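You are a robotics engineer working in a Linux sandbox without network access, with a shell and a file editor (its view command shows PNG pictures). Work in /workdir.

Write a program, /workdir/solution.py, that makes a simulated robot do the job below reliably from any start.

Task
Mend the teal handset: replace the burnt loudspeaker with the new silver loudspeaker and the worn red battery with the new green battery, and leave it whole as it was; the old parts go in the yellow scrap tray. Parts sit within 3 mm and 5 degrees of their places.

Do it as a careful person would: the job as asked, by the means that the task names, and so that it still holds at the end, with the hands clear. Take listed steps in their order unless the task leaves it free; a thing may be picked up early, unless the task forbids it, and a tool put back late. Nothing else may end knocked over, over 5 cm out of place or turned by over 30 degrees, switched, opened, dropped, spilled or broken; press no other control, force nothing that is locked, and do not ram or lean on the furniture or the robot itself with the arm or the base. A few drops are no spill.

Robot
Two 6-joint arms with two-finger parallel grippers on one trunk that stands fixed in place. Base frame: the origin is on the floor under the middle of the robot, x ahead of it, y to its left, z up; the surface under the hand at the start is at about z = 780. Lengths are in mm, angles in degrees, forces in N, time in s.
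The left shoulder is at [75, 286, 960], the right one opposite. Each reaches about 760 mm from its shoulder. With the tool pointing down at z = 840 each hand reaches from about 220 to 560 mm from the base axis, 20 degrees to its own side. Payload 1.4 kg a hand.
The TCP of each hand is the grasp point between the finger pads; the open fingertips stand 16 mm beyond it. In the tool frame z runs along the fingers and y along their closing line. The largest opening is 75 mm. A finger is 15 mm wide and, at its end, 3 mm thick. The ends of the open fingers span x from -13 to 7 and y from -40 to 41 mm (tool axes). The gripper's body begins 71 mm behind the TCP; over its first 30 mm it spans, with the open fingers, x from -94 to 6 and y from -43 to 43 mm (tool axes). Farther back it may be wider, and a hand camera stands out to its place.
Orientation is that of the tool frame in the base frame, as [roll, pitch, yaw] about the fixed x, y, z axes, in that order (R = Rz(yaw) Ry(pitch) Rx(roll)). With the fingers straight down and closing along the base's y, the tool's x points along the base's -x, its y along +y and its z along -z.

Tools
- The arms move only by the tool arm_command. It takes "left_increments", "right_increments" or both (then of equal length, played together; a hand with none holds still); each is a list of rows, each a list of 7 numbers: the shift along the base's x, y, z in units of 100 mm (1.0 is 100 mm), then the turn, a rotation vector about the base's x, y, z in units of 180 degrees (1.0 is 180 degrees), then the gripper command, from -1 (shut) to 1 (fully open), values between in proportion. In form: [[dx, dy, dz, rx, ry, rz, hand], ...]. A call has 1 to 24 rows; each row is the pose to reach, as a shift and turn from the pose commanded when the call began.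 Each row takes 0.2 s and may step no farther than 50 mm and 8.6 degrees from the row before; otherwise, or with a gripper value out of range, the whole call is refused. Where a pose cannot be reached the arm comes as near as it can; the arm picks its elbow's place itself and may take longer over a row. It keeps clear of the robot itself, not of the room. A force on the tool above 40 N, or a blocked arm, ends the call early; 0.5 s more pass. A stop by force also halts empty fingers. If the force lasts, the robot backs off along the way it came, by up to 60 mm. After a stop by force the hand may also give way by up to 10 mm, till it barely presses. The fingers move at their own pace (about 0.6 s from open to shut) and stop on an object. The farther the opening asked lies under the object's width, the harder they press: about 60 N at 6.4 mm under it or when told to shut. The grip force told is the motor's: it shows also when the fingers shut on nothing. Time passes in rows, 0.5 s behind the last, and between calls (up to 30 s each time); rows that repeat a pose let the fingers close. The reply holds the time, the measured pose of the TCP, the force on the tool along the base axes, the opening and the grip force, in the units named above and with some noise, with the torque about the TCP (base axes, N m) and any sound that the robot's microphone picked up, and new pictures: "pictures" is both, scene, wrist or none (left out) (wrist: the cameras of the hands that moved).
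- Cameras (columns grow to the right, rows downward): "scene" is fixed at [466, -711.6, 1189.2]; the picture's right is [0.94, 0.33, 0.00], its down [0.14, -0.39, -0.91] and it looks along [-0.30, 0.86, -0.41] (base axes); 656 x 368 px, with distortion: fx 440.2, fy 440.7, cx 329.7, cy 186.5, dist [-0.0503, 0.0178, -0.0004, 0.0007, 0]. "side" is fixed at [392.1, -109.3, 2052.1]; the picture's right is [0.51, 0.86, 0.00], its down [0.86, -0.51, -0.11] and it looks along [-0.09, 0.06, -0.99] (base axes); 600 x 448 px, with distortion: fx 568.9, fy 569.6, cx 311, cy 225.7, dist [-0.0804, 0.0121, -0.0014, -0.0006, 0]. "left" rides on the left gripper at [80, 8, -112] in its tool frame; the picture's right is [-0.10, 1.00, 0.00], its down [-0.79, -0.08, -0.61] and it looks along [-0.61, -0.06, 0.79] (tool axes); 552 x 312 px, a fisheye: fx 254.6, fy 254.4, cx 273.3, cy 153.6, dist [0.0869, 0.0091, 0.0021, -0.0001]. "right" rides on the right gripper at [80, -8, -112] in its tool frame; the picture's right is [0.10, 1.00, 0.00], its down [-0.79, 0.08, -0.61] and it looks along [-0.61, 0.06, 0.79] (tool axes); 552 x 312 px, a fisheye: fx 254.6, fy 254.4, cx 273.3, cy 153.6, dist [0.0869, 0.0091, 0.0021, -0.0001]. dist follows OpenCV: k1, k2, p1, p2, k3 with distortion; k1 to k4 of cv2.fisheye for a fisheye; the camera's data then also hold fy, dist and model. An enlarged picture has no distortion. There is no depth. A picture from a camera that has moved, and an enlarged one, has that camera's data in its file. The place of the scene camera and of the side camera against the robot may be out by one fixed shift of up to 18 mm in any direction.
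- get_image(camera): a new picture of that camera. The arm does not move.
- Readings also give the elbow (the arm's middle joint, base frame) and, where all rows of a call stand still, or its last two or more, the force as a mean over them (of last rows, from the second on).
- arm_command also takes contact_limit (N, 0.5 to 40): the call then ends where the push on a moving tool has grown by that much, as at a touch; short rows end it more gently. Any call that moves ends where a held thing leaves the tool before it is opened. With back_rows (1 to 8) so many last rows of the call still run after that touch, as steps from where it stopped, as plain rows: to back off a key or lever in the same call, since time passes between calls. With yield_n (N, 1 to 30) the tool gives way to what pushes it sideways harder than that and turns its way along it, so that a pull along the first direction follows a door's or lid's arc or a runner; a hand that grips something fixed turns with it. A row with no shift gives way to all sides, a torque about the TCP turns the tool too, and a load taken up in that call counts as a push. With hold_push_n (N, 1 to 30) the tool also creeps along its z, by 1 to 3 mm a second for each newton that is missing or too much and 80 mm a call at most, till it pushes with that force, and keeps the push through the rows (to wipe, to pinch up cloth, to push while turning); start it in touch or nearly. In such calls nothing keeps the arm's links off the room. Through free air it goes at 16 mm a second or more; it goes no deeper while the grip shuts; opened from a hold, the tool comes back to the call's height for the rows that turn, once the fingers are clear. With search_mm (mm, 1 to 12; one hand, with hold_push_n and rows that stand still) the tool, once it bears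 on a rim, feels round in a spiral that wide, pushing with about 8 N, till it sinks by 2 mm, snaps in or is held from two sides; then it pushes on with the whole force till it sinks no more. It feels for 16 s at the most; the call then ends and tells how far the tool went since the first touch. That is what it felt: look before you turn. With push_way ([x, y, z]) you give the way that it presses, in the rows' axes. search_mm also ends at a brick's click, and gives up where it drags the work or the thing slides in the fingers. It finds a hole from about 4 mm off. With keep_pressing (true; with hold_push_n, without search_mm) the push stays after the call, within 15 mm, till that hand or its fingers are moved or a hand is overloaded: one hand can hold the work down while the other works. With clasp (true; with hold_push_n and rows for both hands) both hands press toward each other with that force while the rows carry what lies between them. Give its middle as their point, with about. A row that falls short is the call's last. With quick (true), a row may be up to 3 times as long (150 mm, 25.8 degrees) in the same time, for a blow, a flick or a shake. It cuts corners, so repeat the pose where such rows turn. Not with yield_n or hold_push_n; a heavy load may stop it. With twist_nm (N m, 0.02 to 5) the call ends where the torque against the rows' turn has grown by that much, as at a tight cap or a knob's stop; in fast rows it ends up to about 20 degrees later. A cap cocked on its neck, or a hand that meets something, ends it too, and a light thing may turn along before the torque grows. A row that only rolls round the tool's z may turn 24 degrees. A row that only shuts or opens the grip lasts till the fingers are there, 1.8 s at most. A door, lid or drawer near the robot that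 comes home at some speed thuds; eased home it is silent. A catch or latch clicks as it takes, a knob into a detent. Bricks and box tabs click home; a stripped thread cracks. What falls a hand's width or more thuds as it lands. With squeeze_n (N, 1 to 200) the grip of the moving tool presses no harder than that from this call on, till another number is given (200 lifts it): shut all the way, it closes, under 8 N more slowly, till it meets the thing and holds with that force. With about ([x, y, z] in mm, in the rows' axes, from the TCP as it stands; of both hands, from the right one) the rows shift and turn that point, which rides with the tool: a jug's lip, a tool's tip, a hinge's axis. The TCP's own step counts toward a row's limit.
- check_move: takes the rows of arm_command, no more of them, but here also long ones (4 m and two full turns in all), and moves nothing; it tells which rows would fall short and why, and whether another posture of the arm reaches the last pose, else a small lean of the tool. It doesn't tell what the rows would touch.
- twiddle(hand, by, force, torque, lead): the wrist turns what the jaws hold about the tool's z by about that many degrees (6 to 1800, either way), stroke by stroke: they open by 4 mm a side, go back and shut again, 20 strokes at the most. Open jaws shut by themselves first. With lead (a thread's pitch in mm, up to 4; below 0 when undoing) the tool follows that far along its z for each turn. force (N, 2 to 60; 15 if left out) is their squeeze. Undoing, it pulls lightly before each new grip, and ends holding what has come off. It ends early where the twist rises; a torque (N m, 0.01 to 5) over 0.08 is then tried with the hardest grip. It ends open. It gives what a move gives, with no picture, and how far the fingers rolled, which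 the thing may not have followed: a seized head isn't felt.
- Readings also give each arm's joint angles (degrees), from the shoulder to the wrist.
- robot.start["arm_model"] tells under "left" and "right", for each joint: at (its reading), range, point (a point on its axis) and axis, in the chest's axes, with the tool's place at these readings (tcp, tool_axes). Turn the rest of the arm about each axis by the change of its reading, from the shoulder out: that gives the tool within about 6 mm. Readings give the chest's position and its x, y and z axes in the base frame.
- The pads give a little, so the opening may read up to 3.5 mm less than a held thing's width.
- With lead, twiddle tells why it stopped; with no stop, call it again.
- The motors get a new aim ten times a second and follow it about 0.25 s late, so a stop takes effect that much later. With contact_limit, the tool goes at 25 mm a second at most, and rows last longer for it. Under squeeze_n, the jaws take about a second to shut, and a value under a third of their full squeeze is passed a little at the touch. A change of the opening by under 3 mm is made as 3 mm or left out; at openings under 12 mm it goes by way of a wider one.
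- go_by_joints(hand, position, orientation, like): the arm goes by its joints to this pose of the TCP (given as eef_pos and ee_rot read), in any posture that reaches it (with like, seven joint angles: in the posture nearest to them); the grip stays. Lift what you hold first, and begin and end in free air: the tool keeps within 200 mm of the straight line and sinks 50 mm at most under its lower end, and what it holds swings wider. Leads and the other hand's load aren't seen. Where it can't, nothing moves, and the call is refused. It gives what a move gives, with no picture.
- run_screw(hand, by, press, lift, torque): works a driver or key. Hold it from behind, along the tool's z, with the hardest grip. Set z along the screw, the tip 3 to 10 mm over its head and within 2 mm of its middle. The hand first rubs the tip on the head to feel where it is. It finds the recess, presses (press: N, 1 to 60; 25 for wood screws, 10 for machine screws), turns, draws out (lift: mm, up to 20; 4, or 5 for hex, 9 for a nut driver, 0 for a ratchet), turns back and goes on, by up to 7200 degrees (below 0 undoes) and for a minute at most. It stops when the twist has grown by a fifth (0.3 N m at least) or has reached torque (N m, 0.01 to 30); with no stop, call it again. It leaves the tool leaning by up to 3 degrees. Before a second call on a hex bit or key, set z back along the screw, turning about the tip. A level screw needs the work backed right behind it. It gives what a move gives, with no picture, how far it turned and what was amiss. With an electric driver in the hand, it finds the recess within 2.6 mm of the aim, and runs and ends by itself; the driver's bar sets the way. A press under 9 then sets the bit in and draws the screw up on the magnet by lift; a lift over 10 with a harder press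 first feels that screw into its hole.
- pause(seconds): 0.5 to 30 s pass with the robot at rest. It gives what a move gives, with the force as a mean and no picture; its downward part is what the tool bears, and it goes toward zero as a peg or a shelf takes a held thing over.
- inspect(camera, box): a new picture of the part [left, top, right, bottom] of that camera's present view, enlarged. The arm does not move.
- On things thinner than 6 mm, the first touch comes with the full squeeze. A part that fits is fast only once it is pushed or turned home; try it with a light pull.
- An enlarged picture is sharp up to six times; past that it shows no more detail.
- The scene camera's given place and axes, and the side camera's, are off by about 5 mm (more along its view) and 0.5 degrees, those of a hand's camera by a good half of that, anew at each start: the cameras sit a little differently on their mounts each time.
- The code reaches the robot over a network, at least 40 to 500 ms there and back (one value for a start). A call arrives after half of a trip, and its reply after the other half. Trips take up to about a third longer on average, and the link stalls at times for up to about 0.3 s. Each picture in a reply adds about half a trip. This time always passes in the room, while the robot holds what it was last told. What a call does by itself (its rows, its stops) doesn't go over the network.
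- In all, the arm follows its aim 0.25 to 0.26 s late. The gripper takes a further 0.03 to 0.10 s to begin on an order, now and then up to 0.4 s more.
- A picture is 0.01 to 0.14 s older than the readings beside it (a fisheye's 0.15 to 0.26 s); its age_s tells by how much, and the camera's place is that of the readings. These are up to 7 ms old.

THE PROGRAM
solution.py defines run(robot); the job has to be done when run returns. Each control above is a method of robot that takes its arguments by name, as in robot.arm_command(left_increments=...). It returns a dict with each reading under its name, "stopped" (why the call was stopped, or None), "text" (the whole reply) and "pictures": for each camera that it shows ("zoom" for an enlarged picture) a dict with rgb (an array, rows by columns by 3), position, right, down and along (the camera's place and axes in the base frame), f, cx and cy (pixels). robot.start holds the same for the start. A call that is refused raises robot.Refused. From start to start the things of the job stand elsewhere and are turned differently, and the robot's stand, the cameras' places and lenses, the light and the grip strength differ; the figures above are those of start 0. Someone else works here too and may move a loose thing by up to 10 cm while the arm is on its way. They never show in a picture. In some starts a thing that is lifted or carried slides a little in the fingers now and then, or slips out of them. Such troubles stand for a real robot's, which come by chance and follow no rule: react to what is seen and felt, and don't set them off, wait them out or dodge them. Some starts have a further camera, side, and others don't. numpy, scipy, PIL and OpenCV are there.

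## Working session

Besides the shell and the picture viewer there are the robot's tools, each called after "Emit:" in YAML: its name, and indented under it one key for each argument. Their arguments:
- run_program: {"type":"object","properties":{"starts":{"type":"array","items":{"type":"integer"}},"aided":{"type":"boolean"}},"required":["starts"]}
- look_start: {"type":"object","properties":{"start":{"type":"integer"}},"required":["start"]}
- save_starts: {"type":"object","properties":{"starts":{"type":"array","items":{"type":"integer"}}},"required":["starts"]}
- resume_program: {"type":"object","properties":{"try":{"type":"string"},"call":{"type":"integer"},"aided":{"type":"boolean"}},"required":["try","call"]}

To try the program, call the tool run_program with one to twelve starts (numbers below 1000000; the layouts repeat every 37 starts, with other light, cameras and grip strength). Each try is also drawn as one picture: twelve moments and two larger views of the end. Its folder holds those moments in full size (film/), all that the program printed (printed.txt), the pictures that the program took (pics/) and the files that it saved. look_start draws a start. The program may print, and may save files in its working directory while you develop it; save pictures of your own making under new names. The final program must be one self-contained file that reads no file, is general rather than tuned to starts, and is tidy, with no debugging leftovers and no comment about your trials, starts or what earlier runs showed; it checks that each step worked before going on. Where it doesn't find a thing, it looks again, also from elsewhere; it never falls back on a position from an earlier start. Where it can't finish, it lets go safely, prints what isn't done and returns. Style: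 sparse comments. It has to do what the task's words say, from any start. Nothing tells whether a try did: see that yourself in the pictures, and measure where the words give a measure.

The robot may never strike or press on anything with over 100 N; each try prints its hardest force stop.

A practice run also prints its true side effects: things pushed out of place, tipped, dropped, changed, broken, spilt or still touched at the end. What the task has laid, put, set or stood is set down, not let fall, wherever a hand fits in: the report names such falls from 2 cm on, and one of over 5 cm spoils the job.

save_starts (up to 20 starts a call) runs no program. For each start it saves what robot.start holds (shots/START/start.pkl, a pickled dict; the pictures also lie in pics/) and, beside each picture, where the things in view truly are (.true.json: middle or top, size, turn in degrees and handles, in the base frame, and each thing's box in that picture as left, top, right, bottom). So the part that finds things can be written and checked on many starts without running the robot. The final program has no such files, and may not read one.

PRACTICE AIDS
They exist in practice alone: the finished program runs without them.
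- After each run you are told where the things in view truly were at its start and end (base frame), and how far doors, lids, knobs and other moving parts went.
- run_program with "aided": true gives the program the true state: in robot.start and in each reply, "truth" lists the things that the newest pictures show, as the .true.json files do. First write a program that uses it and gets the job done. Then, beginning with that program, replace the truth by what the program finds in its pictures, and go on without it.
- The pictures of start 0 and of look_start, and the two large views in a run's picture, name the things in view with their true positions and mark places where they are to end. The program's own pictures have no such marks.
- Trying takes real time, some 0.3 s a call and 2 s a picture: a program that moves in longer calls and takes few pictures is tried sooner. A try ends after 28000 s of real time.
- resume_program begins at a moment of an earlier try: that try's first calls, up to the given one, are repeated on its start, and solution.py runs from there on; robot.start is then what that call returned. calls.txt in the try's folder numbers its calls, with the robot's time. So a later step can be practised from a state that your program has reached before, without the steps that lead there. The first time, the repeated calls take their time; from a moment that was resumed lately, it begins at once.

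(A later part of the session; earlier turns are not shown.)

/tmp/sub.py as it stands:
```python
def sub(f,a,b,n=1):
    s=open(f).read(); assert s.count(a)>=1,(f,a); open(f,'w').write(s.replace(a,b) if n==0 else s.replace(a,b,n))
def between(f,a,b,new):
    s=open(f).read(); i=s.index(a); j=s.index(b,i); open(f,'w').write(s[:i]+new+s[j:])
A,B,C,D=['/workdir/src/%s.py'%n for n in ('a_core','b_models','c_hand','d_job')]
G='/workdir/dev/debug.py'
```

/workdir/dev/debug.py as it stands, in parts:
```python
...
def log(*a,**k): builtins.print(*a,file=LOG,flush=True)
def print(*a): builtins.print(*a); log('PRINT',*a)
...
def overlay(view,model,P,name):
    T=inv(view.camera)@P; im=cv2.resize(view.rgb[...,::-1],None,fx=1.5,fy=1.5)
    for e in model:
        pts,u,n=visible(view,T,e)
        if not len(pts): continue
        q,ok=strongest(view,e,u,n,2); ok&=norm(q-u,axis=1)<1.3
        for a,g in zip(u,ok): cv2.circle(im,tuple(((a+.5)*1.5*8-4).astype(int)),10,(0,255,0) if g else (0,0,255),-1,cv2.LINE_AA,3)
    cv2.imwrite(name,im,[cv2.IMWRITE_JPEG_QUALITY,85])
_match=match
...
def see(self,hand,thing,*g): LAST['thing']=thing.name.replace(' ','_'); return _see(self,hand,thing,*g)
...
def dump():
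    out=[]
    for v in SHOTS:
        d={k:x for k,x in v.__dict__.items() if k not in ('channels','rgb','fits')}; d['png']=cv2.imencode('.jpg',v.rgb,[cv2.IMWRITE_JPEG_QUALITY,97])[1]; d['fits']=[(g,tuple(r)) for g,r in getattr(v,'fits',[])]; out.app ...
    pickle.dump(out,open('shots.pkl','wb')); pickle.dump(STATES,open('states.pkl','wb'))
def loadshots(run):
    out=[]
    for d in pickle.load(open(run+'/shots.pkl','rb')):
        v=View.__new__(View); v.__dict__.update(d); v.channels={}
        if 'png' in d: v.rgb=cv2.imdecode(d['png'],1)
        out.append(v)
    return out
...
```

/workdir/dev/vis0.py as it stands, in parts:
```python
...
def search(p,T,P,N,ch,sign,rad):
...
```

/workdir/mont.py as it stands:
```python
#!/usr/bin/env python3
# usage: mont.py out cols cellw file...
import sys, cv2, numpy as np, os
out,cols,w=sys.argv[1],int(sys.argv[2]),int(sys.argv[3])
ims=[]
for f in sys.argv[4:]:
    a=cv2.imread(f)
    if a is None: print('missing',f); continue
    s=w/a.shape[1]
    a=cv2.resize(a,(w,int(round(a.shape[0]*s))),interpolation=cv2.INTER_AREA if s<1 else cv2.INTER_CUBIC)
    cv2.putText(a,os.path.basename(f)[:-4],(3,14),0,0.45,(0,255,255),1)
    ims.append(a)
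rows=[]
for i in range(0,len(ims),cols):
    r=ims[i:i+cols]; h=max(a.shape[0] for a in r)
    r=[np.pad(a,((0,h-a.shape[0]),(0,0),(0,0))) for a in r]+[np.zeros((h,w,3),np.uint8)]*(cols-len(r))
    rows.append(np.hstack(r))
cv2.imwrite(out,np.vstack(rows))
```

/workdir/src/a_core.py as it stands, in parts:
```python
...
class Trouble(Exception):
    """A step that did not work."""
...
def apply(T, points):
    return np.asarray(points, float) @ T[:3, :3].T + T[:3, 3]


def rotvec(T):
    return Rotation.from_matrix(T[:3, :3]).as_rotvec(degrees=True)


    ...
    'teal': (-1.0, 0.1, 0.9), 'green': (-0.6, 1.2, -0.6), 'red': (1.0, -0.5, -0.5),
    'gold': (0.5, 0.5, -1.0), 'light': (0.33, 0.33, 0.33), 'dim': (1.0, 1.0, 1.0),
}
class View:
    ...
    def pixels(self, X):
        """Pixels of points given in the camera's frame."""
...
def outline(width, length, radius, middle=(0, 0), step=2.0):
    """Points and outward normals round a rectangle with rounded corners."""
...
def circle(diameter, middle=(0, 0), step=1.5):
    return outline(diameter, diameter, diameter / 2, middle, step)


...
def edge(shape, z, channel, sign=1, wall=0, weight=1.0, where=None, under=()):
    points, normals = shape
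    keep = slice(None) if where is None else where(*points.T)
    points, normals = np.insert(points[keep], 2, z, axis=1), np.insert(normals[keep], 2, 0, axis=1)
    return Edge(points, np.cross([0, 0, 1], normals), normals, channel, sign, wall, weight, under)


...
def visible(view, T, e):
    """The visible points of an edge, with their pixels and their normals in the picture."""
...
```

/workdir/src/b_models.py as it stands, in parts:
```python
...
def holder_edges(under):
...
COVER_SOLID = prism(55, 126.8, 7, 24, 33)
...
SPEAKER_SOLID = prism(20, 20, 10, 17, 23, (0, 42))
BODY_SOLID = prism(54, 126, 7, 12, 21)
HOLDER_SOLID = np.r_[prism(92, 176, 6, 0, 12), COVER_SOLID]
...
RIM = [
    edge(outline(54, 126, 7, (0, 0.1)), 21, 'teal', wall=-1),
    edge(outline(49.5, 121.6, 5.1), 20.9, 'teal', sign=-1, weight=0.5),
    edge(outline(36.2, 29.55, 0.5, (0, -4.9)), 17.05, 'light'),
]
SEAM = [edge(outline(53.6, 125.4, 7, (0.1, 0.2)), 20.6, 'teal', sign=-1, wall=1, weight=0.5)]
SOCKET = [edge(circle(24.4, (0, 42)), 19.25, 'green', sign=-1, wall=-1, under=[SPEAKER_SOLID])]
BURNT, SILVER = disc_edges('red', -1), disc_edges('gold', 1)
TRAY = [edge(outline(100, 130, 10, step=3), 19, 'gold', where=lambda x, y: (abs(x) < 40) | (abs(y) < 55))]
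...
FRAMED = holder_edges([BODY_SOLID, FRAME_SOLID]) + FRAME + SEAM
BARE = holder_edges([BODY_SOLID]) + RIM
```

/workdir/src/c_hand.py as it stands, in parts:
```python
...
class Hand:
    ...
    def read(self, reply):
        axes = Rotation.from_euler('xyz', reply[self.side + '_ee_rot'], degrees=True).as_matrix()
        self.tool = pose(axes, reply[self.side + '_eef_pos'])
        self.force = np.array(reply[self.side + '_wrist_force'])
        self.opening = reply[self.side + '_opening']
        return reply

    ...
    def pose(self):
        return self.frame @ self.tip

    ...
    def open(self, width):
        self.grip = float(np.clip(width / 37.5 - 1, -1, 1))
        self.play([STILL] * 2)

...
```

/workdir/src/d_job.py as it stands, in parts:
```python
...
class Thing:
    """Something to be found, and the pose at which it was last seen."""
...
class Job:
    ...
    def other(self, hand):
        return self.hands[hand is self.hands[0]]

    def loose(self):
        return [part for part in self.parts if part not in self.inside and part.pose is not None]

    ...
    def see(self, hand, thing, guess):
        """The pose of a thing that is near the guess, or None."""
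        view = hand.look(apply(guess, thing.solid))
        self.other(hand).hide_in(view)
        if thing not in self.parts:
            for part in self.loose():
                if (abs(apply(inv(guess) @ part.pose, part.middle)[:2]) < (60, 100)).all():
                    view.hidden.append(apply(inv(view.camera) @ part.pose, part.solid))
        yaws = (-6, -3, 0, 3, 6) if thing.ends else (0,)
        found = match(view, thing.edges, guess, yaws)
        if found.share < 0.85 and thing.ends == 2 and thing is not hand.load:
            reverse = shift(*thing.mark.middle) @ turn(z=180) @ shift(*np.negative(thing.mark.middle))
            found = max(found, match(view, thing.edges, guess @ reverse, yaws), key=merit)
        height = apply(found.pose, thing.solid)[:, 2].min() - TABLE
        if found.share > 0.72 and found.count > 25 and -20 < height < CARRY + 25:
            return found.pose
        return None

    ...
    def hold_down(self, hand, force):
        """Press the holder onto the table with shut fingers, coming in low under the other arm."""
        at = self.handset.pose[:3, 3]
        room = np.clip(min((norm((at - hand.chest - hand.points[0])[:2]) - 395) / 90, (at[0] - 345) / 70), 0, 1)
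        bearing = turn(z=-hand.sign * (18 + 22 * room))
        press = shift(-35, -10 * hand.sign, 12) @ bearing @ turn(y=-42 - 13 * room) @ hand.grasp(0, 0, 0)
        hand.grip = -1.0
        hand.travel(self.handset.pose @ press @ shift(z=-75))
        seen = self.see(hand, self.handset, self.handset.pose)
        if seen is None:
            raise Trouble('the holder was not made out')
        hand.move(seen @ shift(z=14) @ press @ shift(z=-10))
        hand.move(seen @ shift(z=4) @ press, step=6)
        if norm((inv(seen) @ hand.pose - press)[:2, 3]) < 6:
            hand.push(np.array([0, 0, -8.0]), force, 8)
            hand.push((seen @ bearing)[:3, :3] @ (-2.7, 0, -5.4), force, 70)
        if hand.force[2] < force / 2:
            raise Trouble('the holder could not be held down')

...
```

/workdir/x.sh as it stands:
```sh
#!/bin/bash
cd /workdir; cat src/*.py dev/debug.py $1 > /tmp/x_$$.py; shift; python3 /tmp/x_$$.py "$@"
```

```bash
cd /workdir && sed -n 374,380p runs/041_start22/log.txt | cut -c1-420; grep -n "out of reach" runs/041_start22/log.txt | head -3 | cut -c1-400; grep -n "out of reach" runs/041_start9/log.txt | cut -c1-400; grep -n "\* take\|\* hold" runs/041_start22/log.txt; sed -n 150,172p runs/041_start2/log.txt | cut -c1-200
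```

```text
STEP 11 call 290
  * install c290 cover
  * take c290 cover right lean 2 yaw 0
  * find c290 cover 
        c291 r t308 n7 [-105.7  218.6    0.8] -> [306.1 107.  101.9] F [-3.2 -5.7 -0.6] op 75.1 q46/73  > right hand out of reach, approached as far as the arm can: row 7 (row 7: the arm would meet the other arm; short by 9.0 mm and 0.0 degrees)
        c292 r t309 n1 [-2.2  8.8 -0.1] -> [305.5 109.  102.1] F [1.3 3.5 0.4] op 75.1 q45/74  > right hand out of reach, approached as far as the arm can: row 1 (row 1: the arm would meet the other arm; short by 8.0 mm and 0.0 degrees)
      see v117 c293 r cover 1.00 202 at [294.57 116.45   6.71] [ 1.84  0.45 -0.38] moved [-5.72  4.97  6.35]
378:        c291 r t308 n7 [-105.7  218.6    0.8] -> [306.1 107.  101.9] F [-3.2 -5.7 -0.6] op 75.1 q46/73  > right hand out of reach, approached as far as the arm can: row 7 (row 7: the arm would meet the other arm; short by 9.0 mm and 0.0 degrees)
379:        c292 r t309 n1 [-2.2  8.8 -0.1] -> [305.5 109.  102.1] F [1.3 3.5 0.4] op 75.1 q45/74  > right hand out of reach, approached as far as the arm can: row 1 (row 1: the arm would meet the other arm; short by 8.0 mm and 0.0 degrees)
381:        c294 r t310 n3 [ -6.9  13.3 -51.5] -> [304.9 107.3 100.5] F [ 1.5  2.9 -0.2] op 66.0 q45/73  > right hand out of reach, approached as far as the arm can: row 1 (row 1: the arm would meet the other arm; short by 25.0 mm and 1.0 degrees)
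62:        c45 r t49 n3 [-2.4 -0.6 -5.5] -> [303.6 110.5  32.5] F [-1.8 -1.  13.4] op 0.0 q99/3  > right hand out of reach, approached as far as the arm can: row 1 (row 1: the arm would meet the robot's body; short by 3.0 mm and 0.0 degrees)
53:  * take c39 cover left lean 14 yaw 0
71:  * hold_down c54 right 16
94:  * take c73 red battery right lean 10 yaw 0
130:  * take c101 inner frame right lean 0 yaw 0
143:  * hold_down c111 left 16
177:  * take c141 burnt loudspeaker left lean 8 yaw 0
212:  * take c168 silver loudspeaker right lean 0 yaw 0
268:  * take c209 inner frame left lean 14 yaw 0
327:  * take c254 green battery right lean 0 yaw 0
376:  * take c290 cover right lean 2 yaw 0
404:  * take c313 cover right lean 2 yaw 0
432:  * take c336 cover right lean 2 yaw 0
460:  * take c359 cover right lean 2 yaw 0
        c113 l t112 n6 [   1.4 -180.1    1. ] -> [458.2 -10.7 108.7] F [-4.6  4.1 -1.4] op 74.9 q52/64
      see v39 c114 l handset 0.98 386 at [456.05  -2.02  18.89] [ 0.5   0.17 -2.19] moved [-0.64 -0.14  0.26]
        c115 l t113 n2 [ -0.6   3.4 -30.3] -> [457.   -8.5  79.3] F [-3.   3.6 -0.9] op 64.1 q49/66
      see v40 c116 l handset 0.93 353 at [455.56  -1.5   17.99] [ 0.37  0.25 -1.96] moved [-0.51  0.5  -0.91]
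        c117 l t114 n3 [ -0.5   1.1 -20.4] -> [455.7  -6.2  58.2] F [ 2.2 -1.6 -0.9] op 64.1 q53/62
      see v41 c118 l handset 0.91 326 at [456.14  -0.56  18.12] [ 0.28  0.24 -1.8 ] moved [0.55 0.95 0.13]
        c119 l t116 n4 [  0.8   0.9 -10.9] -> [456.8  -5.9  47.7] F [-0.1  0.5  0. ] op 64.1 q54/60
      see v42 c120 l handset 0.89 298 at [456.41  -0.3   17.72] [ 0.34  0.25 -1.75] moved [ 0.26  0.27 -0.39]
        c121 l t118 n2 [ 0.4  0.3 -0.6] -> [456.7  -4.9  45.1] F [ 2.3 -1.6  0.1] op 64.1 q56/59
      see v43 c122 l handset 0.87 290 at [456.44  -0.3   18.17] [ 0.27  0.25 -1.73] moved [0.03 0.01 0.45]
        c123 l t119 n2 [ 0.3 -0.2  1. ] -> [457.4  -4.6  45.8] F [-0.5 -0.1 -0.7] op 64.1 q56/59
      see v44 c124 l handset 0.88 293 at [456.44  -0.25  18.42] [ 0.27  0.23 -1.71] moved [-0.    0.05  0.25]
        c125 l t120 n2 [ 0.  -0.3  0.7] -> [458.5  -5.8  48.7] F [ 0.  -0.3  0.6] op 64.1 q55/59
      see v45 c126 l handset 0.88 294 at [455.95  -1.07  17.98] [ 0.28  0.27 -1.83] moved [-0.47 -0.84 -0.43]
        c127 l t122 n2 [-0.8 -0.7 -0.9] -> [456.7  -6.   46.4] F [-2.6  2.6  0. ] op 64.1 q55/59
      see v46 c128 l handset 0.89 295 at [455.64  -2.34  18.48] [ 0.21  0.14 -1.93] moved [-0.26 -1.28  0.51]
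        c129 l t123 n2 [-0.3 -1.4  0.7] -> [457.3  -7.3  48.5] F [-2.4  3.1 -0.2] op 64.1 q55/59
      see v47 c130 l handset 0.87 292 at [454.83  -2.36  17.88] [ 0.29  0.27 -2.01] moved [-0.81 -0.05 -0.6 ]
        c131 l t124 n2 [-1.  -0.2 -1. ] -> [455.6  -7.8  46.5] F [ 2.5 -1.1  0.6] op 64.1 q55/59
      see v48 c132 l handset 0.89 298 at [454.82  -2.3   18.35] [ 0.28  0.25 -2.  ] moved [-0.01  0.06  0.47]
        c133 l t125 n2 [0.1 0.1 0.6] -> [455.6  -7.8  46.5] F [ 1.9 -0.6  0.9] op 64.1 q55/59
      see v49 c134 l handset 0.89 296 at [454.87  -2.26  18.33] [ 0.29  0.24 -1.99] moved [ 0.04  0.04 -0.02]
PRINT Trying again: the fingers did not get round the handset.
```

```bash
cd /workdir && cat dev/arms.py; ls runs/041_start22 | head -40
```

```text
import pickle
class R: start=pickle.load(open('/workdir/shots/0/start.pkl','rb'))
L,Rr=Hand(R,'left'),Hand(R,'right')
def frames(h,q):
    T=shift(*h.chest); out=[]
    for axis,point,angle in zip(h.axes,h.points,q-h.home_angles):
        spin=cv2.Rodrigues(axis*np.radians(angle))[0]; T=T@pose(spin,point-spin@point); out.append(T)
    return out
def balls(h,P,opening=54):
    tool=P@inv(h.tip); q=h.angles(tool)
    if q is None: return None,None
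    F=frames(h,q); p=[apply(F[i],h.points[i]) for i in range(6)]; a5=F[3][:3,:3]@h.axes[4]
    B=[]
    def cap(a,b,r,name):
        for s in np.linspace(0,1,max(2,int(norm(b-a)/12))): B.append((*(a+(b-a)*s),r,name))
    cap(p[1],p[2],38,0); cap(p[2],p[2],58,1); cap(p[2],p[3],32,2)
    c=apply(tool,(-44,0,-166)); out=p[4]-c; out/=norm(out)
    cap(p[3],c,36,3); cap(c,c+out*45,36,4); cap(c,apply(tool,(-44,0,-110)),32,5)
    for x in (-84,-44,-4):
        cap(apply(tool,(x,-33,-86)),apply(tool,(x,33,-86)),14,6)
    cap(apply(tool,(0,0,-125)),apply(tool,(80,0,-118)),16,7)
    for s in (1,-1):
        for x,z,t in ((0,14,2),(-5,0,3),(0,-10,4),(-25,-10,4),(0,-35,6),(-55,-35,6),(0,-60,7),(-85,-60,7)):
            B.append((*apply(tool,(x,s*(opening/2+t),z)),t+1,8))
    return np.array(B),q
NAMES='upper elbow fore link4 housing j6 body cam finger'.split()
def gap(A,B):
    D=norm(A[:,None,:3]-B[None,:,:3],axis=2)-A[:,None,3]-B[None,:,3]
    arm=(A[:,None,4]<6)|(B[None,:,4]<6); res=[]
    for M in (arm,~arm):
        i,j=np.unravel_index(np.where(M,D,1e9).argmin(),D.shape); res.append('%4.0f %s/%s'%(D[i,j],NAMES[int(A[i,4])],NAMES[int(B[j,4])]))
    return res
HS=[(x,y) for x in (360,410,460,510) for y in (-100,-50,0,50,100)]
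calls.txt
film
film.png
log.txt
pics
printed.txt
shots.pkl
solution.py
states.pkl
v000.jpg
v004.jpg
v005.jpg
v005r.jpg
v007.jpg
v007r.jpg
v008.jpg
v008r.jpg
v009.jpg
v009r.jpg
v012.jpg
v014.jpg
v015.jpg
v017.jpg
v035.jpg
v036.jpg
v109.jpg
```

```bash
cd /workdir && grep -n -A7 "hold_down" runs/041_start{1,13,2,8,9,22}/log.txt | grep -E "hold_down|see v" | cut -c1-200 | head -70
```

```text
runs/041_start1/log.txt:53:  * hold_down c35 right 16
runs/041_start1/log.txt-55-      see v14 c37 r handset 0.36 13 at [515.06 105.99  24.75] [ 0.71  0.24 -1.84] moved [10.5  -0.35  4.91]
runs/041_start1/log.txt:75:  * hold_down c50 right 16
runs/041_start1/log.txt-77-      see v19 c52 r handset 0.29 48 at [494.32 114.72  24.41] [ 0.86  0.4  -2.92] moved [-10.47   7.83   4.48]
runs/041_start1/log.txt:97:  * hold_down c65 right 16
runs/041_start1/log.txt-99-      see v24 c67 r handset 0.62 29 at [514.3  103.5   26.44] [ 2.61  0.37 -1.11] moved [ 9.8  -2.84  6.61]
runs/041_start1/log.txt:119:  * hold_down c80 right 16
runs/041_start1/log.txt-121-      see v29 c82 r handset 0.73 11 at [527.1  114.61  10.29] [ 0.16  0.06 -1.41] moved [22.35  8.54 -9.55]
runs/041_start13/log.txt:63:  * hold_down c41 left 16
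runs/041_start13/log.txt-65-      see v17 c43 l handset 0.99 155 at [448.86 -58.65  15.58] [ 0.99 -1.47 -0.94] moved [-2.08 -2.95 -2.49]
runs/041_start13/log.txt:169:  * hold_down c129 right 16
runs/041_start13/log.txt-171-      see v39 c131 r handset 0.30 20 at [456.42 -55.52  27.42] [ 0.18 -0.14 -4.08] moved [ 5.51 -0.53  9.07]
runs/041_start13/log.txt:193:  * hold_down c146 right 16
runs/041_start13/log.txt-195-      see v45 c148 r handset 0.30 21 at [456.34 -57.43  27.32] [ 0.35  0.27 -3.88] moved [ 5.48 -2.43  8.97]
runs/041_start13/log.txt:215:  * hold_down c161 right 16
runs/041_start13/log.txt-217-      see v50 c163 r handset 0.47 26 at [455.61 -56.86  27.39] [ 0.4   0.05 -3.63] moved [ 4.73 -1.88  9.04]
runs/041_start13/log.txt:241:  * hold_down c180 right 16
runs/041_start13/log.txt-243-      see v57 c182 r handset 0.38 24 at [455.88 -57.31  27.32] [ 0.58 -0.05 -3.51] moved [ 5.02 -2.33  8.98]
runs/041_start2/log.txt:81:  * hold_down c57 right 16
runs/041_start2/log.txt-83-      see v28 c59 r handset 0.95 87 at [459.34  -3.72  16.06] [ 1.68  0.66 -2.07] moved [ 3.91 -4.15 -1.93]
runs/041_start2/log.txt:188:  * hold_down c144 right 16
runs/041_start2/log.txt-190-      see v54 c146 r handset 0.83 71 at [459.62   0.96  12.96] [ 1.56  0.28 -1.84] moved [ 5.25 -2.32 -3.34]
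runs/041_start8/log.txt:66:  * hold_down c44 right 16
runs/041_start8/log.txt-68-      see v19 c46 r handset 1.00 92 at [511.98  56.96  19.69] [-1.09 -0.79  1.22] moved [ 2.11  4.15 -0.33]
runs/041_start8/log.txt:150:  * hold_down c113 right 16
runs/041_start8/log.txt-152-      see v37 c115 r handset 0.92 99 at [510.03  60.92  19.33] [-0.27 -0.89  2.08] moved [0.39 3.92 1.46]
runs/041_start9/log.txt:50:  * hold_down c33 right 16
runs/041_start9/log.txt-52-      see v14 c35 r handset 0.95 77 at [344.95  98.01  29.36] [ 0.33 -2.01 -5.21] moved [-3.44 -6.37  9.58]
runs/041_start9/log.txt:125:  * hold_down c93 right 16
runs/041_start9/log.txt-127-      see v30 c95 r handset 0.94 72 at [347.78 105.63  22.46] [ 1.92  0.41 -4.5 ] moved [-1.   -3.05  5.17]
runs/041_start22/log.txt:71:  * hold_down c54 right 16
runs/041_start22/log.txt-73-      see v27 c56 r handset 0.98 133 at [397.6  -96.2   19.29] [ 1.65 -0.51 -1.19] moved [-5.18 -2.55  0.02]
runs/041_start22/log.txt:143:  * hold_down c111 left 16
runs/041_start22/log.txt-145-      see v43 c113 l handset 1.00 49 at [408.56 -87.66  15.16] [-0.27 -0.6   1.01] moved [ 5.87  1.24 -2.84]
```

```bash
cd /workdir && cat > /tmp/h1.py <<'EOF'
out=[]
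for run,n in (('1',14),('13',39),('2',28),('8',19),('9',14),('22',27),('22',43),('13',17)):
    v=loadshots('runs/041_start'+run)[n]
    im=v.rgb[...,::-1].copy()
    for s in v.hidden:
        s=s[s[:,2]>5]
        if len(s)>2: cv2.polylines(im,[cv2.convexHull(v.pixels(s).clip(-2e4,2e4).astype(np.int32))],True,(0,0,255),1)
    g,r=v.fits[0]
    for e in (CLOSED if (run,n) in (('1',14),('2',28),('8',19),('9',14),('22',27),('13',17)) else FRAMED):
        for a in visible(v,inv(v.camera)@r[0],e)[1]: cv2.circle(im,tuple(a.astype(int)),1,(0,255,0),-1)
    f='/tmp/h_%s_%d.jpg'%(run,n); cv2.imwrite(f,im); out.append(f); print(f,im.shape,v.f)
import subprocess; subprocess.run(['python3','mont.py','/tmp/m.jpg','2','760']+out)
EOF
./x.sh /tmp/h1.py
```

```text
/tmp/h_1_14.jpg (552, 552, 3) 651.7
PRINT /tmp/h_1_14.jpg (552, 552, 3) 651.7
/tmp/h_13_39.jpg (552, 552, 3) 648.8
PRINT /tmp/h_13_39.jpg (552, 552, 3) 648.8
/tmp/h_2_28.jpg (552, 552, 3) 634.2
PRINT /tmp/h_2_28.jpg (552, 552, 3) 634.2
/tmp/h_8_19.jpg (552, 552, 3) 660.4
PRINT /tmp/h_8_19.jpg (552, 552, 3) 660.4
/tmp/h_9_14.jpg (552, 552, 3) 730.4
PRINT /tmp/h_9_14.jpg (552, 552, 3) 730.4
/tmp/h_22_27.jpg (552, 552, 3) 709.0
PRINT /tmp/h_22_27.jpg (552, 552, 3) 709.0
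/tmp/h_22_43.jpg (552, 552, 3) 666.3
PRINT /tmp/h_22_43.jpg (552, 552, 3) 666.3
/tmp/h_13_17.jpg (552, 552, 3) 641.0
PRINT /tmp/h_13_17.jpg (552, 552, 3) 641.0
```

View /tmp/m.jpg

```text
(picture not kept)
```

```bash
cd /workdir && cat > /tmp/h2.py <<'EOF'
import glob,re
V=[]
for d in sorted(glob.glob('runs/041_*'))+['runs/040_start2']:
    L=open(d+'/log.txt').read().split('\n'); S=None
    for i,l in enumerate(L):
        if 'hold_down' in l:
            for m in L[i:i+5]:
                k=re.search(r'see v(\d+)',m)
                if k:
                    S=S or loadshots(d); V.append((d[5:],S[int(k.group(1))])); break
beside=lambda x,y: abs(x)>19
def model(ch,sign,w):
    return [edge(outline(54.1, 125.7, 7), 12.7, 'teal', wall=1, where=beside),
        edge(outline(53.6, 125.4, 7, (0.1, 0.2)), 20.6, 'teal', sign=-1, wall=1, weight=0.5),
        edge(outline(92,176,6.3,step=3),0.3,ch,sign=sign,wall=1,weight=w),
        edge(outline(91.9, 176, 6.3, step=3), 11.35, 'steel', wall=-1, weight=0.5,under=[BODY_SOLID,COVER_SOLID])]
out=[]
for name,v in V:
    v.hidden=v.hidden[:10]
    g=v.fits[0][0]; row=[]
    for ch,sign in (('light',-1),('steel',1)):
        M=model(ch,sign,.7); r=_match(v,M,g,(-6,-3,0,3,6)); row.append('%.2f %3d %s %s'%(r.share,r.count,apply(inv(g)@r.pose,(-35,0,12))-(-35,0,12),rotvec(inv(g)@r.pose)))
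        if ch=='light': f='/tmp/h_%s_%d.jpg'%(name,v.n); overlay(v,M,r.pose,f); out.append(f)
    builtins.print(name,v.n,*row,sep=' | ')
import subprocess; subprocess.run(['python3','mont.py','/tmp/m.jpg','4','400']+out[:16])
EOF
./x.sh /tmp/h2.py
```

```text
041_start1 | 14 | 0.80 121 [ 8.28 -3.59 10.18] [ 1.43 -3.61 -1.22] | 0.96 150 [13.28  1.33  3.05] [ 0.99 -2.68 -1.48]
041_start1 | 19 | 0.77 116 [ 9.87 -2.99 10.25] [ 1.82 -3.18 -0.76] | 0.97 148 [13.91  0.86  4.65] [ 1.5  -2.68 -1.07]
041_start1 | 24 | 0.79 119 [ 8.06 -6.47 10.41] [ 1.34 -3.88 -1.38] | 0.97 151 [13.17 -1.03  3.1 ] [ 1.54 -2.59 -1.33]
041_start1 | 29 | 0.79 120 [ 9.99 -3.23  9.21] [ 1.82 -2.94 -0.9 ] | 0.96 150 [14.27  0.56  3.29] [ 1.02 -2.43 -1.45]
041_start13 | 17 | 0.75 164 [-3.63 -0.07 -0.45] [ 1.55 -3.09  1.09] | 0.93 211 [ 0.52 -5.85 -7.65] [ 1.61 -1.19  1.16]
041_start13 | 39 | 0.80 130 [ 3.46 -2.17  9.82] [ 0.15 -2.99 -1.48] | 0.92 151 [8.48 3.08 3.27] [ 2.31 -1.12 -0.12]
041_start13 | 45 | 0.81 136 [ 4.56 -1.76  8.81] [ 0.28 -2.75 -1.46] | 0.92 154 [10.84  3.72  0.3 ] [ 0.73 -0.39 -1.18]
041_start13 | 50 | 0.82 141 [ 4.1  -1.31  8.81] [ 0.3  -2.81 -1.44] | 0.94 161 [10.32  3.95  0.32] [ 0.36 -0.63 -1.43]
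041_start13 | 57 | 0.82 140 [ 4.06 -2.04  9.01] [ 0.33 -2.76 -1.4 ] | 0.93 159 [9.98 3.2  0.9 ] [ 0.75 -0.67 -1.14]
041_start2 | 28 | 0.75 135 [ 1.7  -6.88  1.57] [ 0.81 -1.76 -0.92] | 0.95 173 [ 6.84  0.27 -6.71] [ 3.46 -0.06  0.48]
041_start2 | 54 | 0.79 154 [ 2.89 -5.95  0.39] [ 0.16 -0.94 -0.45] | 0.95 187 [ 8.89  1.05 -9.27] [ 0.77  0.93 -0.04]
041_start22 | 27 | 0.86 144 [-9.02 -4.38  5.7 ] [-1.46 -2.7  -2.25] | 0.94 161 [-2.08 -0.78 -5.09] [ 0.37 -0.18 -1.18]
041_start22 | 43 | 0.80 148 [3.98 2.88 0.23] [ 0.31 -2.33  2.35] | 0.94 176 [ 8.91 -3.2  -7.54] [-2.17 -0.8   0.99]
041_start8 | 19 | 0.80 160 [0.17 0.61 2.43] [-1.99 -1.45 -0.64] | 0.99 200 [ 4.58  7.5  -4.48] [-0.12 -0.53  0.36]
041_start8 | 37 | 0.81 170 [0.08 0.76 1.64] [-2.54 -1.65 -0.35] | 0.95 205 [ 5.02  7.43 -6.08] [-2.12 -0.48 -0.1 ]
041_start9 | 14 | 0.83 129 [-1.86 -4.6   6.45] [ 1.9  -2.58 -1.28] | 0.91 151 [ 5.8   6.11 -4.12] [ 3.67  0.17 -0.09]
041_start9 | 30 | 0.83 135 [-2.47 -3.01  7.04] [ 1.42 -2.24 -1.64] | 0.92 154 [ 5.49  0.93 -4.59] [ 2.69  0.49 -0.76]
```

```bash
cd /workdir && cat >> /tmp/h2.py <<'EOF'
out=[]
for name,v in [V[0],V[9],V[13],V[11]]:
    M=model('steel',1,.7); r=_match(v,M,v.fits[0][0],(-6,-3,0,3,6)); f='/tmp/h_%s_%d.jpg'%(name,v.n); overlay(v,M,r.pose,f); out.append(f)
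subprocess.run(['python3','mont.py','/tmp/m.jpg','2','760']+out)
EOF
./x.sh /tmp/h2.py >/dev/null; sed -n 66,84p runs/041_start8/log.txt | cut -c1-170
```

```text
  * hold_down c44 right 16
        c45 r t47 n11 [ 156.9  331.8 -106.2] -> [418.2  12.1  81.1] F [-0.5  0.3  2. ] op 0.0 q133/-33
      see v19 c46 r handset 1.00 92 at [511.98  56.96  19.69] [-1.09 -0.79  1.22] moved [ 2.11  4.15 -0.33]
        c47 r t48 n2 [ 41.6  40.2 -39.2] -> [459.3  52.9  41.7] F [-1.7 -3.2  1.7] op 0.0 q118/-34
        c48 r t49 n3 [  6.6   5.  -15.9] -> [466.3  56.6  25.3] F [0.3 0.2 1.6] op 0.0 q116/-35
        c49 r t50 n3 [ 0.  0. -8.] -> [468.9  59.8  23.5] F [-3.  -1.9  3.6] op 0.0 q115/-38
        c50 r t52 n3 [-2.  -1.9 -5.4] -> [469.3  60.   22.9] F [-1.3 -2.2  4.8] op 0.0 q116/-40
        c51 r t53 n3 [-2.  -1.9 -5.4] -> [469.4  59.9  22.3] F [-0.8  0.1  4.6] op 0.0 q116/-43
        c52 r t54 n3 [-2.  -1.9 -5.4] -> [469.6  60.3  21.8] F [-1.1  0.   6.6] op 0.0 q117/-45
        c53 r t55 n3 [-2.  -1.9 -5.4] -> [469.2  60.1  21. ] F [1.4 1.1 5.8] op 0.0 q117/-47
        c54 r t56 n3 [-2.  -1.9 -5.4] -> [468.7  60.1  20.4] F [0.6 1.6 5.9] op 0.0 q118/-49
        c55 r t58 n3 [-2.  -1.9 -5.4] -> [468.1  59.2  19.6] F [1.  1.3 6.8] op 0.0 q118/-52
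        c56 r t59 n3 [-2.  -1.9 -5.4] -> [467.7  58.9  18.4] F [0.9 2.9 8.1] op 0.0 q119/-54
        c57 r t60 n3 [-2.  -1.9 -5.4] -> [467.1  58.6  17.4] F [1.4 1.7 9. ] op 0.0 q119/-56
        c58 r t61 n3 [-2.  -1.9 -5.4] -> [467.   58.2  16.2] F [ 0.5  2.  10.1] op 0.0 q119/-58
        c59 r t62 n3 [-2.  -1.9 -5.4] -> [465.6  57.7  14.8] F [ 1.2  1.9 10.3] op 0.0 q120/-61
        c60 r t63 n3 [-2.  -1.9 -5.4] -> [465.8  58.6  14.7] F [-0.5 -0.2 12.7] op 0.0 q120/-63
        c61 l t65 n3 [0.  0.  2.5] -> [511.5  62.3  40.1] F [ 2.5 -0.2 -1.9] op 54.0 q46/66
        c62 l t66 n3 [0.  0.  2.5] -> [511.5  62.9  40.8] F [ 2.7 -1.7 -4.8] op 54.0 q46/67
```

View /tmp/m.jpg

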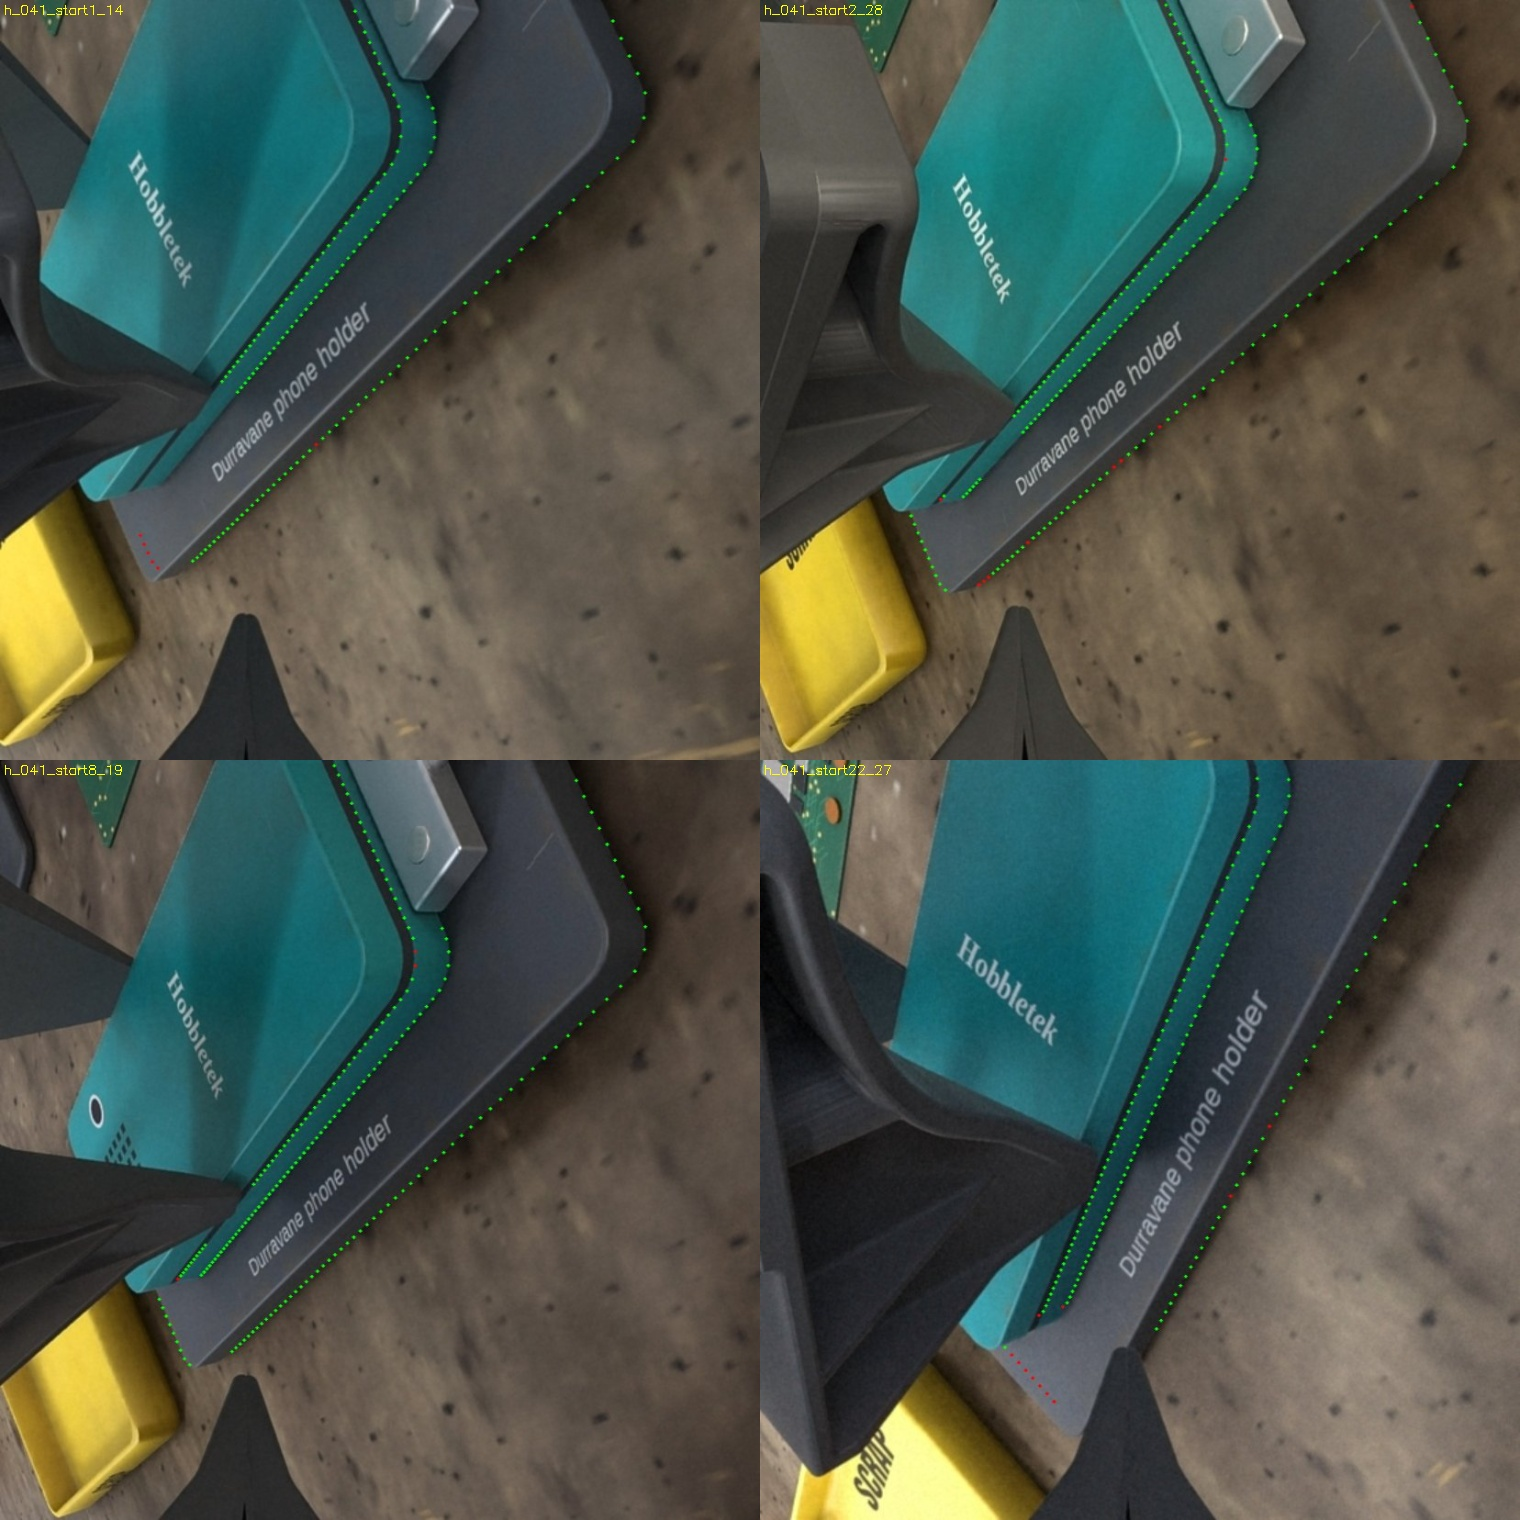

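```bash
cd /workdir && sed -i '/^out=\[\]/,$d' /tmp/h2.py && cp /tmp/h2.py /tmp/h2base.py && cat >> /tmp/h2.py <<'EOF'
for name,v in V: v.hidden=v.hidden[:10]
def model(z):
    return holder_edges([BODY_SOLID,COVER_SOLID])+SEAM+[edge(outline(92,176,6.3,step=3),z,'steel',wall=1,weight=.7)]
for z in (0,1,2,3,4):
    R=[_match(v,model(z),v.fits[0][0],(-6,-3,0,3,6)) for n,v in V]
    builtins.print(z,np.array([r.share for r in R]),np.mean([r.share for r in R]))
    if z in (1,2):
        for (n,v),r in zip(V,R):
            g=v.fits[0][0]; builtins.print('   ',n,r.count,apply(inv(g)@r.pose,(-35,0,12))-(-35,0,12),rotvec(inv(g)@r.pose),'old',apply(inv(g)@v.fits[0][1][0],(-35,0,12))-(-35,0,12),v.fits[0][1][2])
EOF
./x.sh /tmp/h2.py
```

```text
0 [0.96 0.94 0.93 0.94 0.89 0.9  0.9  0.91 0.9  0.88 0.89 0.94 0.86 0.88 0.88 0.89 0.91] 0.9073408387161429
1 [0.97 0.97 0.98 0.97 0.9  0.93 0.96 0.94 0.93 0.9  0.91 0.98 0.94 0.96 0.93 0.91 0.92] 0.9407846539166541
    041_start1 159 [12.42  0.31  4.19] [ 0.62 -2.54 -1.66] old [10.49 -0.09  4.96] 13
    041_start1 155 [12.91 -0.05  6.04] [ 1.55 -2.62 -1.04] old [-10.5    8.77   4.63] 48
    041_start1 160 [12.38 -1.94  4.18] [ 1.19 -2.33 -1.5 ] old [ 9.77 -2.78  6.75] 29
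    041_start1 157 [13.1  -0.39  4.94] [ 1.37 -2.64 -1.26] old [22.36  8.46 -9.61] 11
    041_start13 219 [-0.23 -4.78 -6.4 ] [ 1.8  -1.13  1.21] old [-1.83 -3.26 -3.54] 155
    041_start13 153 [8.23 1.77 3.46] [ 0.17 -1.47 -1.49] old [5.37 1.01 8.89] 20
    041_start13 165 [8.76 2.59 3.3 ] [ 2.04 -1.25 -0.45] old [ 5.31 -1.    9.04] 21
    041_start13 165 [7.97 2.72 3.65] [ 1.92 -1.51 -0.47] old [ 4.59 -0.6   8.97] 26
    041_start13 161 [8.41 1.78 3.04] [ 0.68 -1.46 -1.17] old [ 4.9  -1.1   8.84] 24
    041_start2 177 [ 6.88 -0.55 -6.95] [ 1.5   0.42 -0.52] old [ 3.89 -3.65 -1.81] 87
    041_start2 194 [ 7.89  0.15 -7.62] [0.95 1.03 0.04] old [ 5.26 -2.29 -3.39] 71
    041_start22 170 [-4.1  -1.4  -1.91] [ 1.64 -1.09 -0.43] old [-5.08 -1.98 -0.4 ] 133
    041_start22 189 [ 7.92 -2.15 -5.94] [-1.57 -0.99  1.31] old [ 6.07  0.09 -3.02] 49
    041_start8 211 [ 3.78  6.34 -3.23] [-0.51 -0.51  0.13] old [ 2.22  4.08 -0.81] 92
    041_start8 215 [ 4.05  6.27 -4.55] [-2.08 -0.48 -0.09] old [0.56 3.38 0.96] 99
    041_start9 153 [ 4.4   5.58 -2.12] [ 2.62 -0.32 -0.75] old [-3.15 -5.06  8.43] 77
    041_start9 153 [ 3.84  0.13 -2.2 ] [ 2.72 -0.12 -0.74] old [-1.14 -2.14  5.36] 72
2 [0.96 0.99 0.96 0.99 0.95 0.98 0.98 0.98 0.97 0.96 0.97 0.94 0.99 1.   1.   0.94 0.99] 0.9726188230557677
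    041_start1 156 [10.98 -0.89  6.27] [ 0.94 -2.49 -1.51] old [10.49 -0.09  4.96] 13
    041_start1 157 [11.14 -1.35  8.64] [ 2.23 -2.75 -0.74] old [-10.5    8.77   4.63] 48
    041_start1 156 [11.05 -3.23  6.08] [ 1.15 -2.3  -1.52] old [ 9.77 -2.78  6.75] 29
    041_start1 159 [11.33 -1.58  7.53] [ 2.27 -2.72 -0.83] old [22.36  8.46 -9.61] 11
    041_start13 229 [-1.23 -3.5  -4.66] [ 1.72 -1.16  1.18] old [-1.83 -3.26 -3.54] 155
    041_start13 161 [6.11 0.7  6.4 ] [ 1.2  -1.63 -0.9 ] old [5.37 1.01 8.89] 20
    041_start13 165 [7.2  1.13 5.32] [ 1.41 -1.55 -0.81] old [ 5.31 -1.    9.04] 21
    041_start13 172 [6.78 1.66 5.25] [ 1.42 -1.39 -0.82] old [ 4.59 -0.6   8.97] 26
    041_start13 170 [6.62 0.81 5.6 ] [ 1.42 -1.46 -0.78] old [ 4.9  -1.1   8.84] 24
    041_start2 187 [ 5.23 -1.71 -4.08] [ 2.48  0.25 -0.07] old [ 3.89 -3.65 -1.81] 87
    041_start2 205 [ 6.26 -1.02 -4.93] [1.73 1.07 0.42] old [ 5.26 -2.29 -3.39] 71
    041_start22 162 [-5.39 -1.42  0.1 ] [ 0.58 -1.36 -1.06] old [-5.08 -1.98 -0.4 ] 133
    041_start22 198 [ 6.57 -0.47 -3.83] [-0.94 -1.19  1.64] old [ 6.07  0.09 -3.02] 49
    041_start8 219 [ 2.62  4.73 -1.48] [-1.01 -0.5  -0.12] old [ 2.22  4.08 -0.81] 92
    041_start8 230 [ 2.45  4.74 -2.06] [-1.66 -0.44  0.13] old [0.56 3.38 0.96] 99
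    041_start9 150 [ 2.03 -0.14  1.03] [ 3.31 -1.06 -0.35] old [-3.15 -5.06  8.43] 77
    041_start9 162 [ 1.33 -0.77  1.53] [ 3.87 -1.01 -0.07] old [-1.14 -2.14  5.36] 72
3 [0.99 0.99 0.99 0.99 0.95 0.98 0.97 0.97 0.96 0.92 0.93 0.97 0.98 1.   1.   0.97 0.98] 0.9725937466158256
4 [0.98 0.94 0.97 0.78 0.95 0.94 0.94 0.95 0.94 0.9  0.93 0.96 0.95 0.91 0.93 0.98 0.98] 0.9372741358757588
```

```bash
cd /workdir && python3 - <<'EOF'
exec(open('/tmp/sub.py').read())
sub(B,"SOCKET = [edge(circle(24.4, (0, 42)), 19.25, 'green', sign=-1, wall=-1, under=[SPEAKER_SOLID])]\n","FOOT = [edge(outline(92, 176, 6.3, step=3), 2.5, 'steel', wall=1, weight=0.7)]\n")
sub(B,"BARE = holder_edges([BODY_SOLID]) + RIM","BARE = holder_edges([BODY_SOLID]) + RIM\nFROM_THE_SIDE = holder_edges([BODY_SOLID, COVER_SOLID]) + SEAM + FOOT")
sub(A,"'light': (0.33, 0.33, 0.33), 'dim': (1.0, 1.0, 1.0),","'light': (0.33, 0.33, 0.33),")
sub(D,"            for part in self.loose():\n                if (abs(","            for part in self.loose():\n                if part is not self.other(hand).load and (abs(")
sub(D,"seen = self.see(hand, self.handset, self.handset.pose)\n        if seen is None:\n            raise Trouble('the holder","seen = self.see(hand, Thing('holder', FROM_THE_SIDE, HOLDER_SOLID, None), self.handset.pose)\n        if seen is None:\n            raise Trouble('the holder")
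EOF
grep -n "'dim'" src/*.py; grep -h "tips v" runs/03[5-9]_*/log.txt runs/04*/log.txt | wc -l
cat > /tmp/t1.py <<'EOF'
import glob,re
V=[]
for d in sorted(glob.glob('runs/037_*')+glob.glob('runs/041_*')):
    S=None
    for l in open(d+'/log.txt'):
        k=re.search(r'tips v(\d+) (.*)',l)
        if k:
            S=S or loadshots(d); V.append((d[5:],S[int(k.group(1))],k.group(2)))
pickle.dump([(n,v.__dict__,t) for n,v,t in V],open('/tmp/tips.pkl','wb'))
out=[]
for n,v,t in V:
    builtins.print(n,v.n,v.side,t,'lean %.0f'%np.degrees(np.arccos(-v.pose[2,2])))
    f='/tmp/t_%s_%d.jpg'%(n,v.n); cv2.imwrite(f,v.rgb[...,::-1]); out.append(f)
import subprocess; subprocess.run(['python3','mont.py','/tmp/m.jpg','6','300']+out)
EOF
./x.sh /tmp/t1.py
```

```text
28
037_start1 2 right 0.98 [ 1.36  0.9  -1.1 ] lean 22
037_start1 6 left 1.00 [-0.35 -1.32 -0.04] lean 10
037_start2 4 right 1.00 [ 3.66  2.12 -3.52] lean 0
037_start2 10 left 1.00 [-2.01 -0.95  1.66] lean 6
037_start3 2 right 0.98 [-0.09  3.82  1.52] lean 0
037_start3 6 left 1.00 [-0.9  -1.8   0.22] lean 6
037_start4 2 right 1.00 [-2.6   4.29  3.12] lean 0
037_start4 6 left 1.00 [-2.92  1.05 -1.27] lean 2
037_start5 2 right 0.98 [ 0.18 -1.04  0.56] lean 0
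037_start5 8 left 0.93 [-0.59 -0.71 -3.52] lean 4
037_start6 2 right 1.00 [-0.88 -2.06  4.31] lean 0
037_start6 6 left 0.93 [-4.16  0.32  7.29] lean 4
041_start1 2 right 0.91 [ 1.44  0.98 -1.06] lean 24
041_start1 6 left 0.95 [ 0.19 -1.61  0.24] lean 12
041_start13 4 right 0.98 [ 4.07  1.76 -4.32] lean 0
041_start13 8 left 0.43 [ 6.33  3.13 -7.19] lean 20
041_start13 11 left 0.80 [ 0.68  3.09 -7.26] lean 20
041_start2 4 right 0.98 [ 3.7   2.12 -3.58] lean 0
041_start2 10 left 0.52 [-2.56 -0.86  3.09] lean 12
041_start2 13 left 0.57 [-2.48 -1.08  3.05] lean 12
041_start2 16 left 0.64 [-2.55 -0.9   2.75] lean 12
041_start22 4 right 1.00 [ 1.82 -1.1  -6.83] lean 0
041_start22 14 left 0.82 [-1.92 -4.16 -0.93] lean 22
041_start8 4 right 0.93 [ 0.75 -1.15  0.85] lean 20
041_start8 8 left 0.55 [ 6.37 -0.12 -2.74] lean 22
041_start8 11 left 0.61 [ 6.76  0.1  -2.83] lean 22
041_start9 2 right 0.98 [-1.06  0.98  0.09] lean 0
041_start9 6 left 1.00 [ 4.39  3.38 -3.81] lean 0
```

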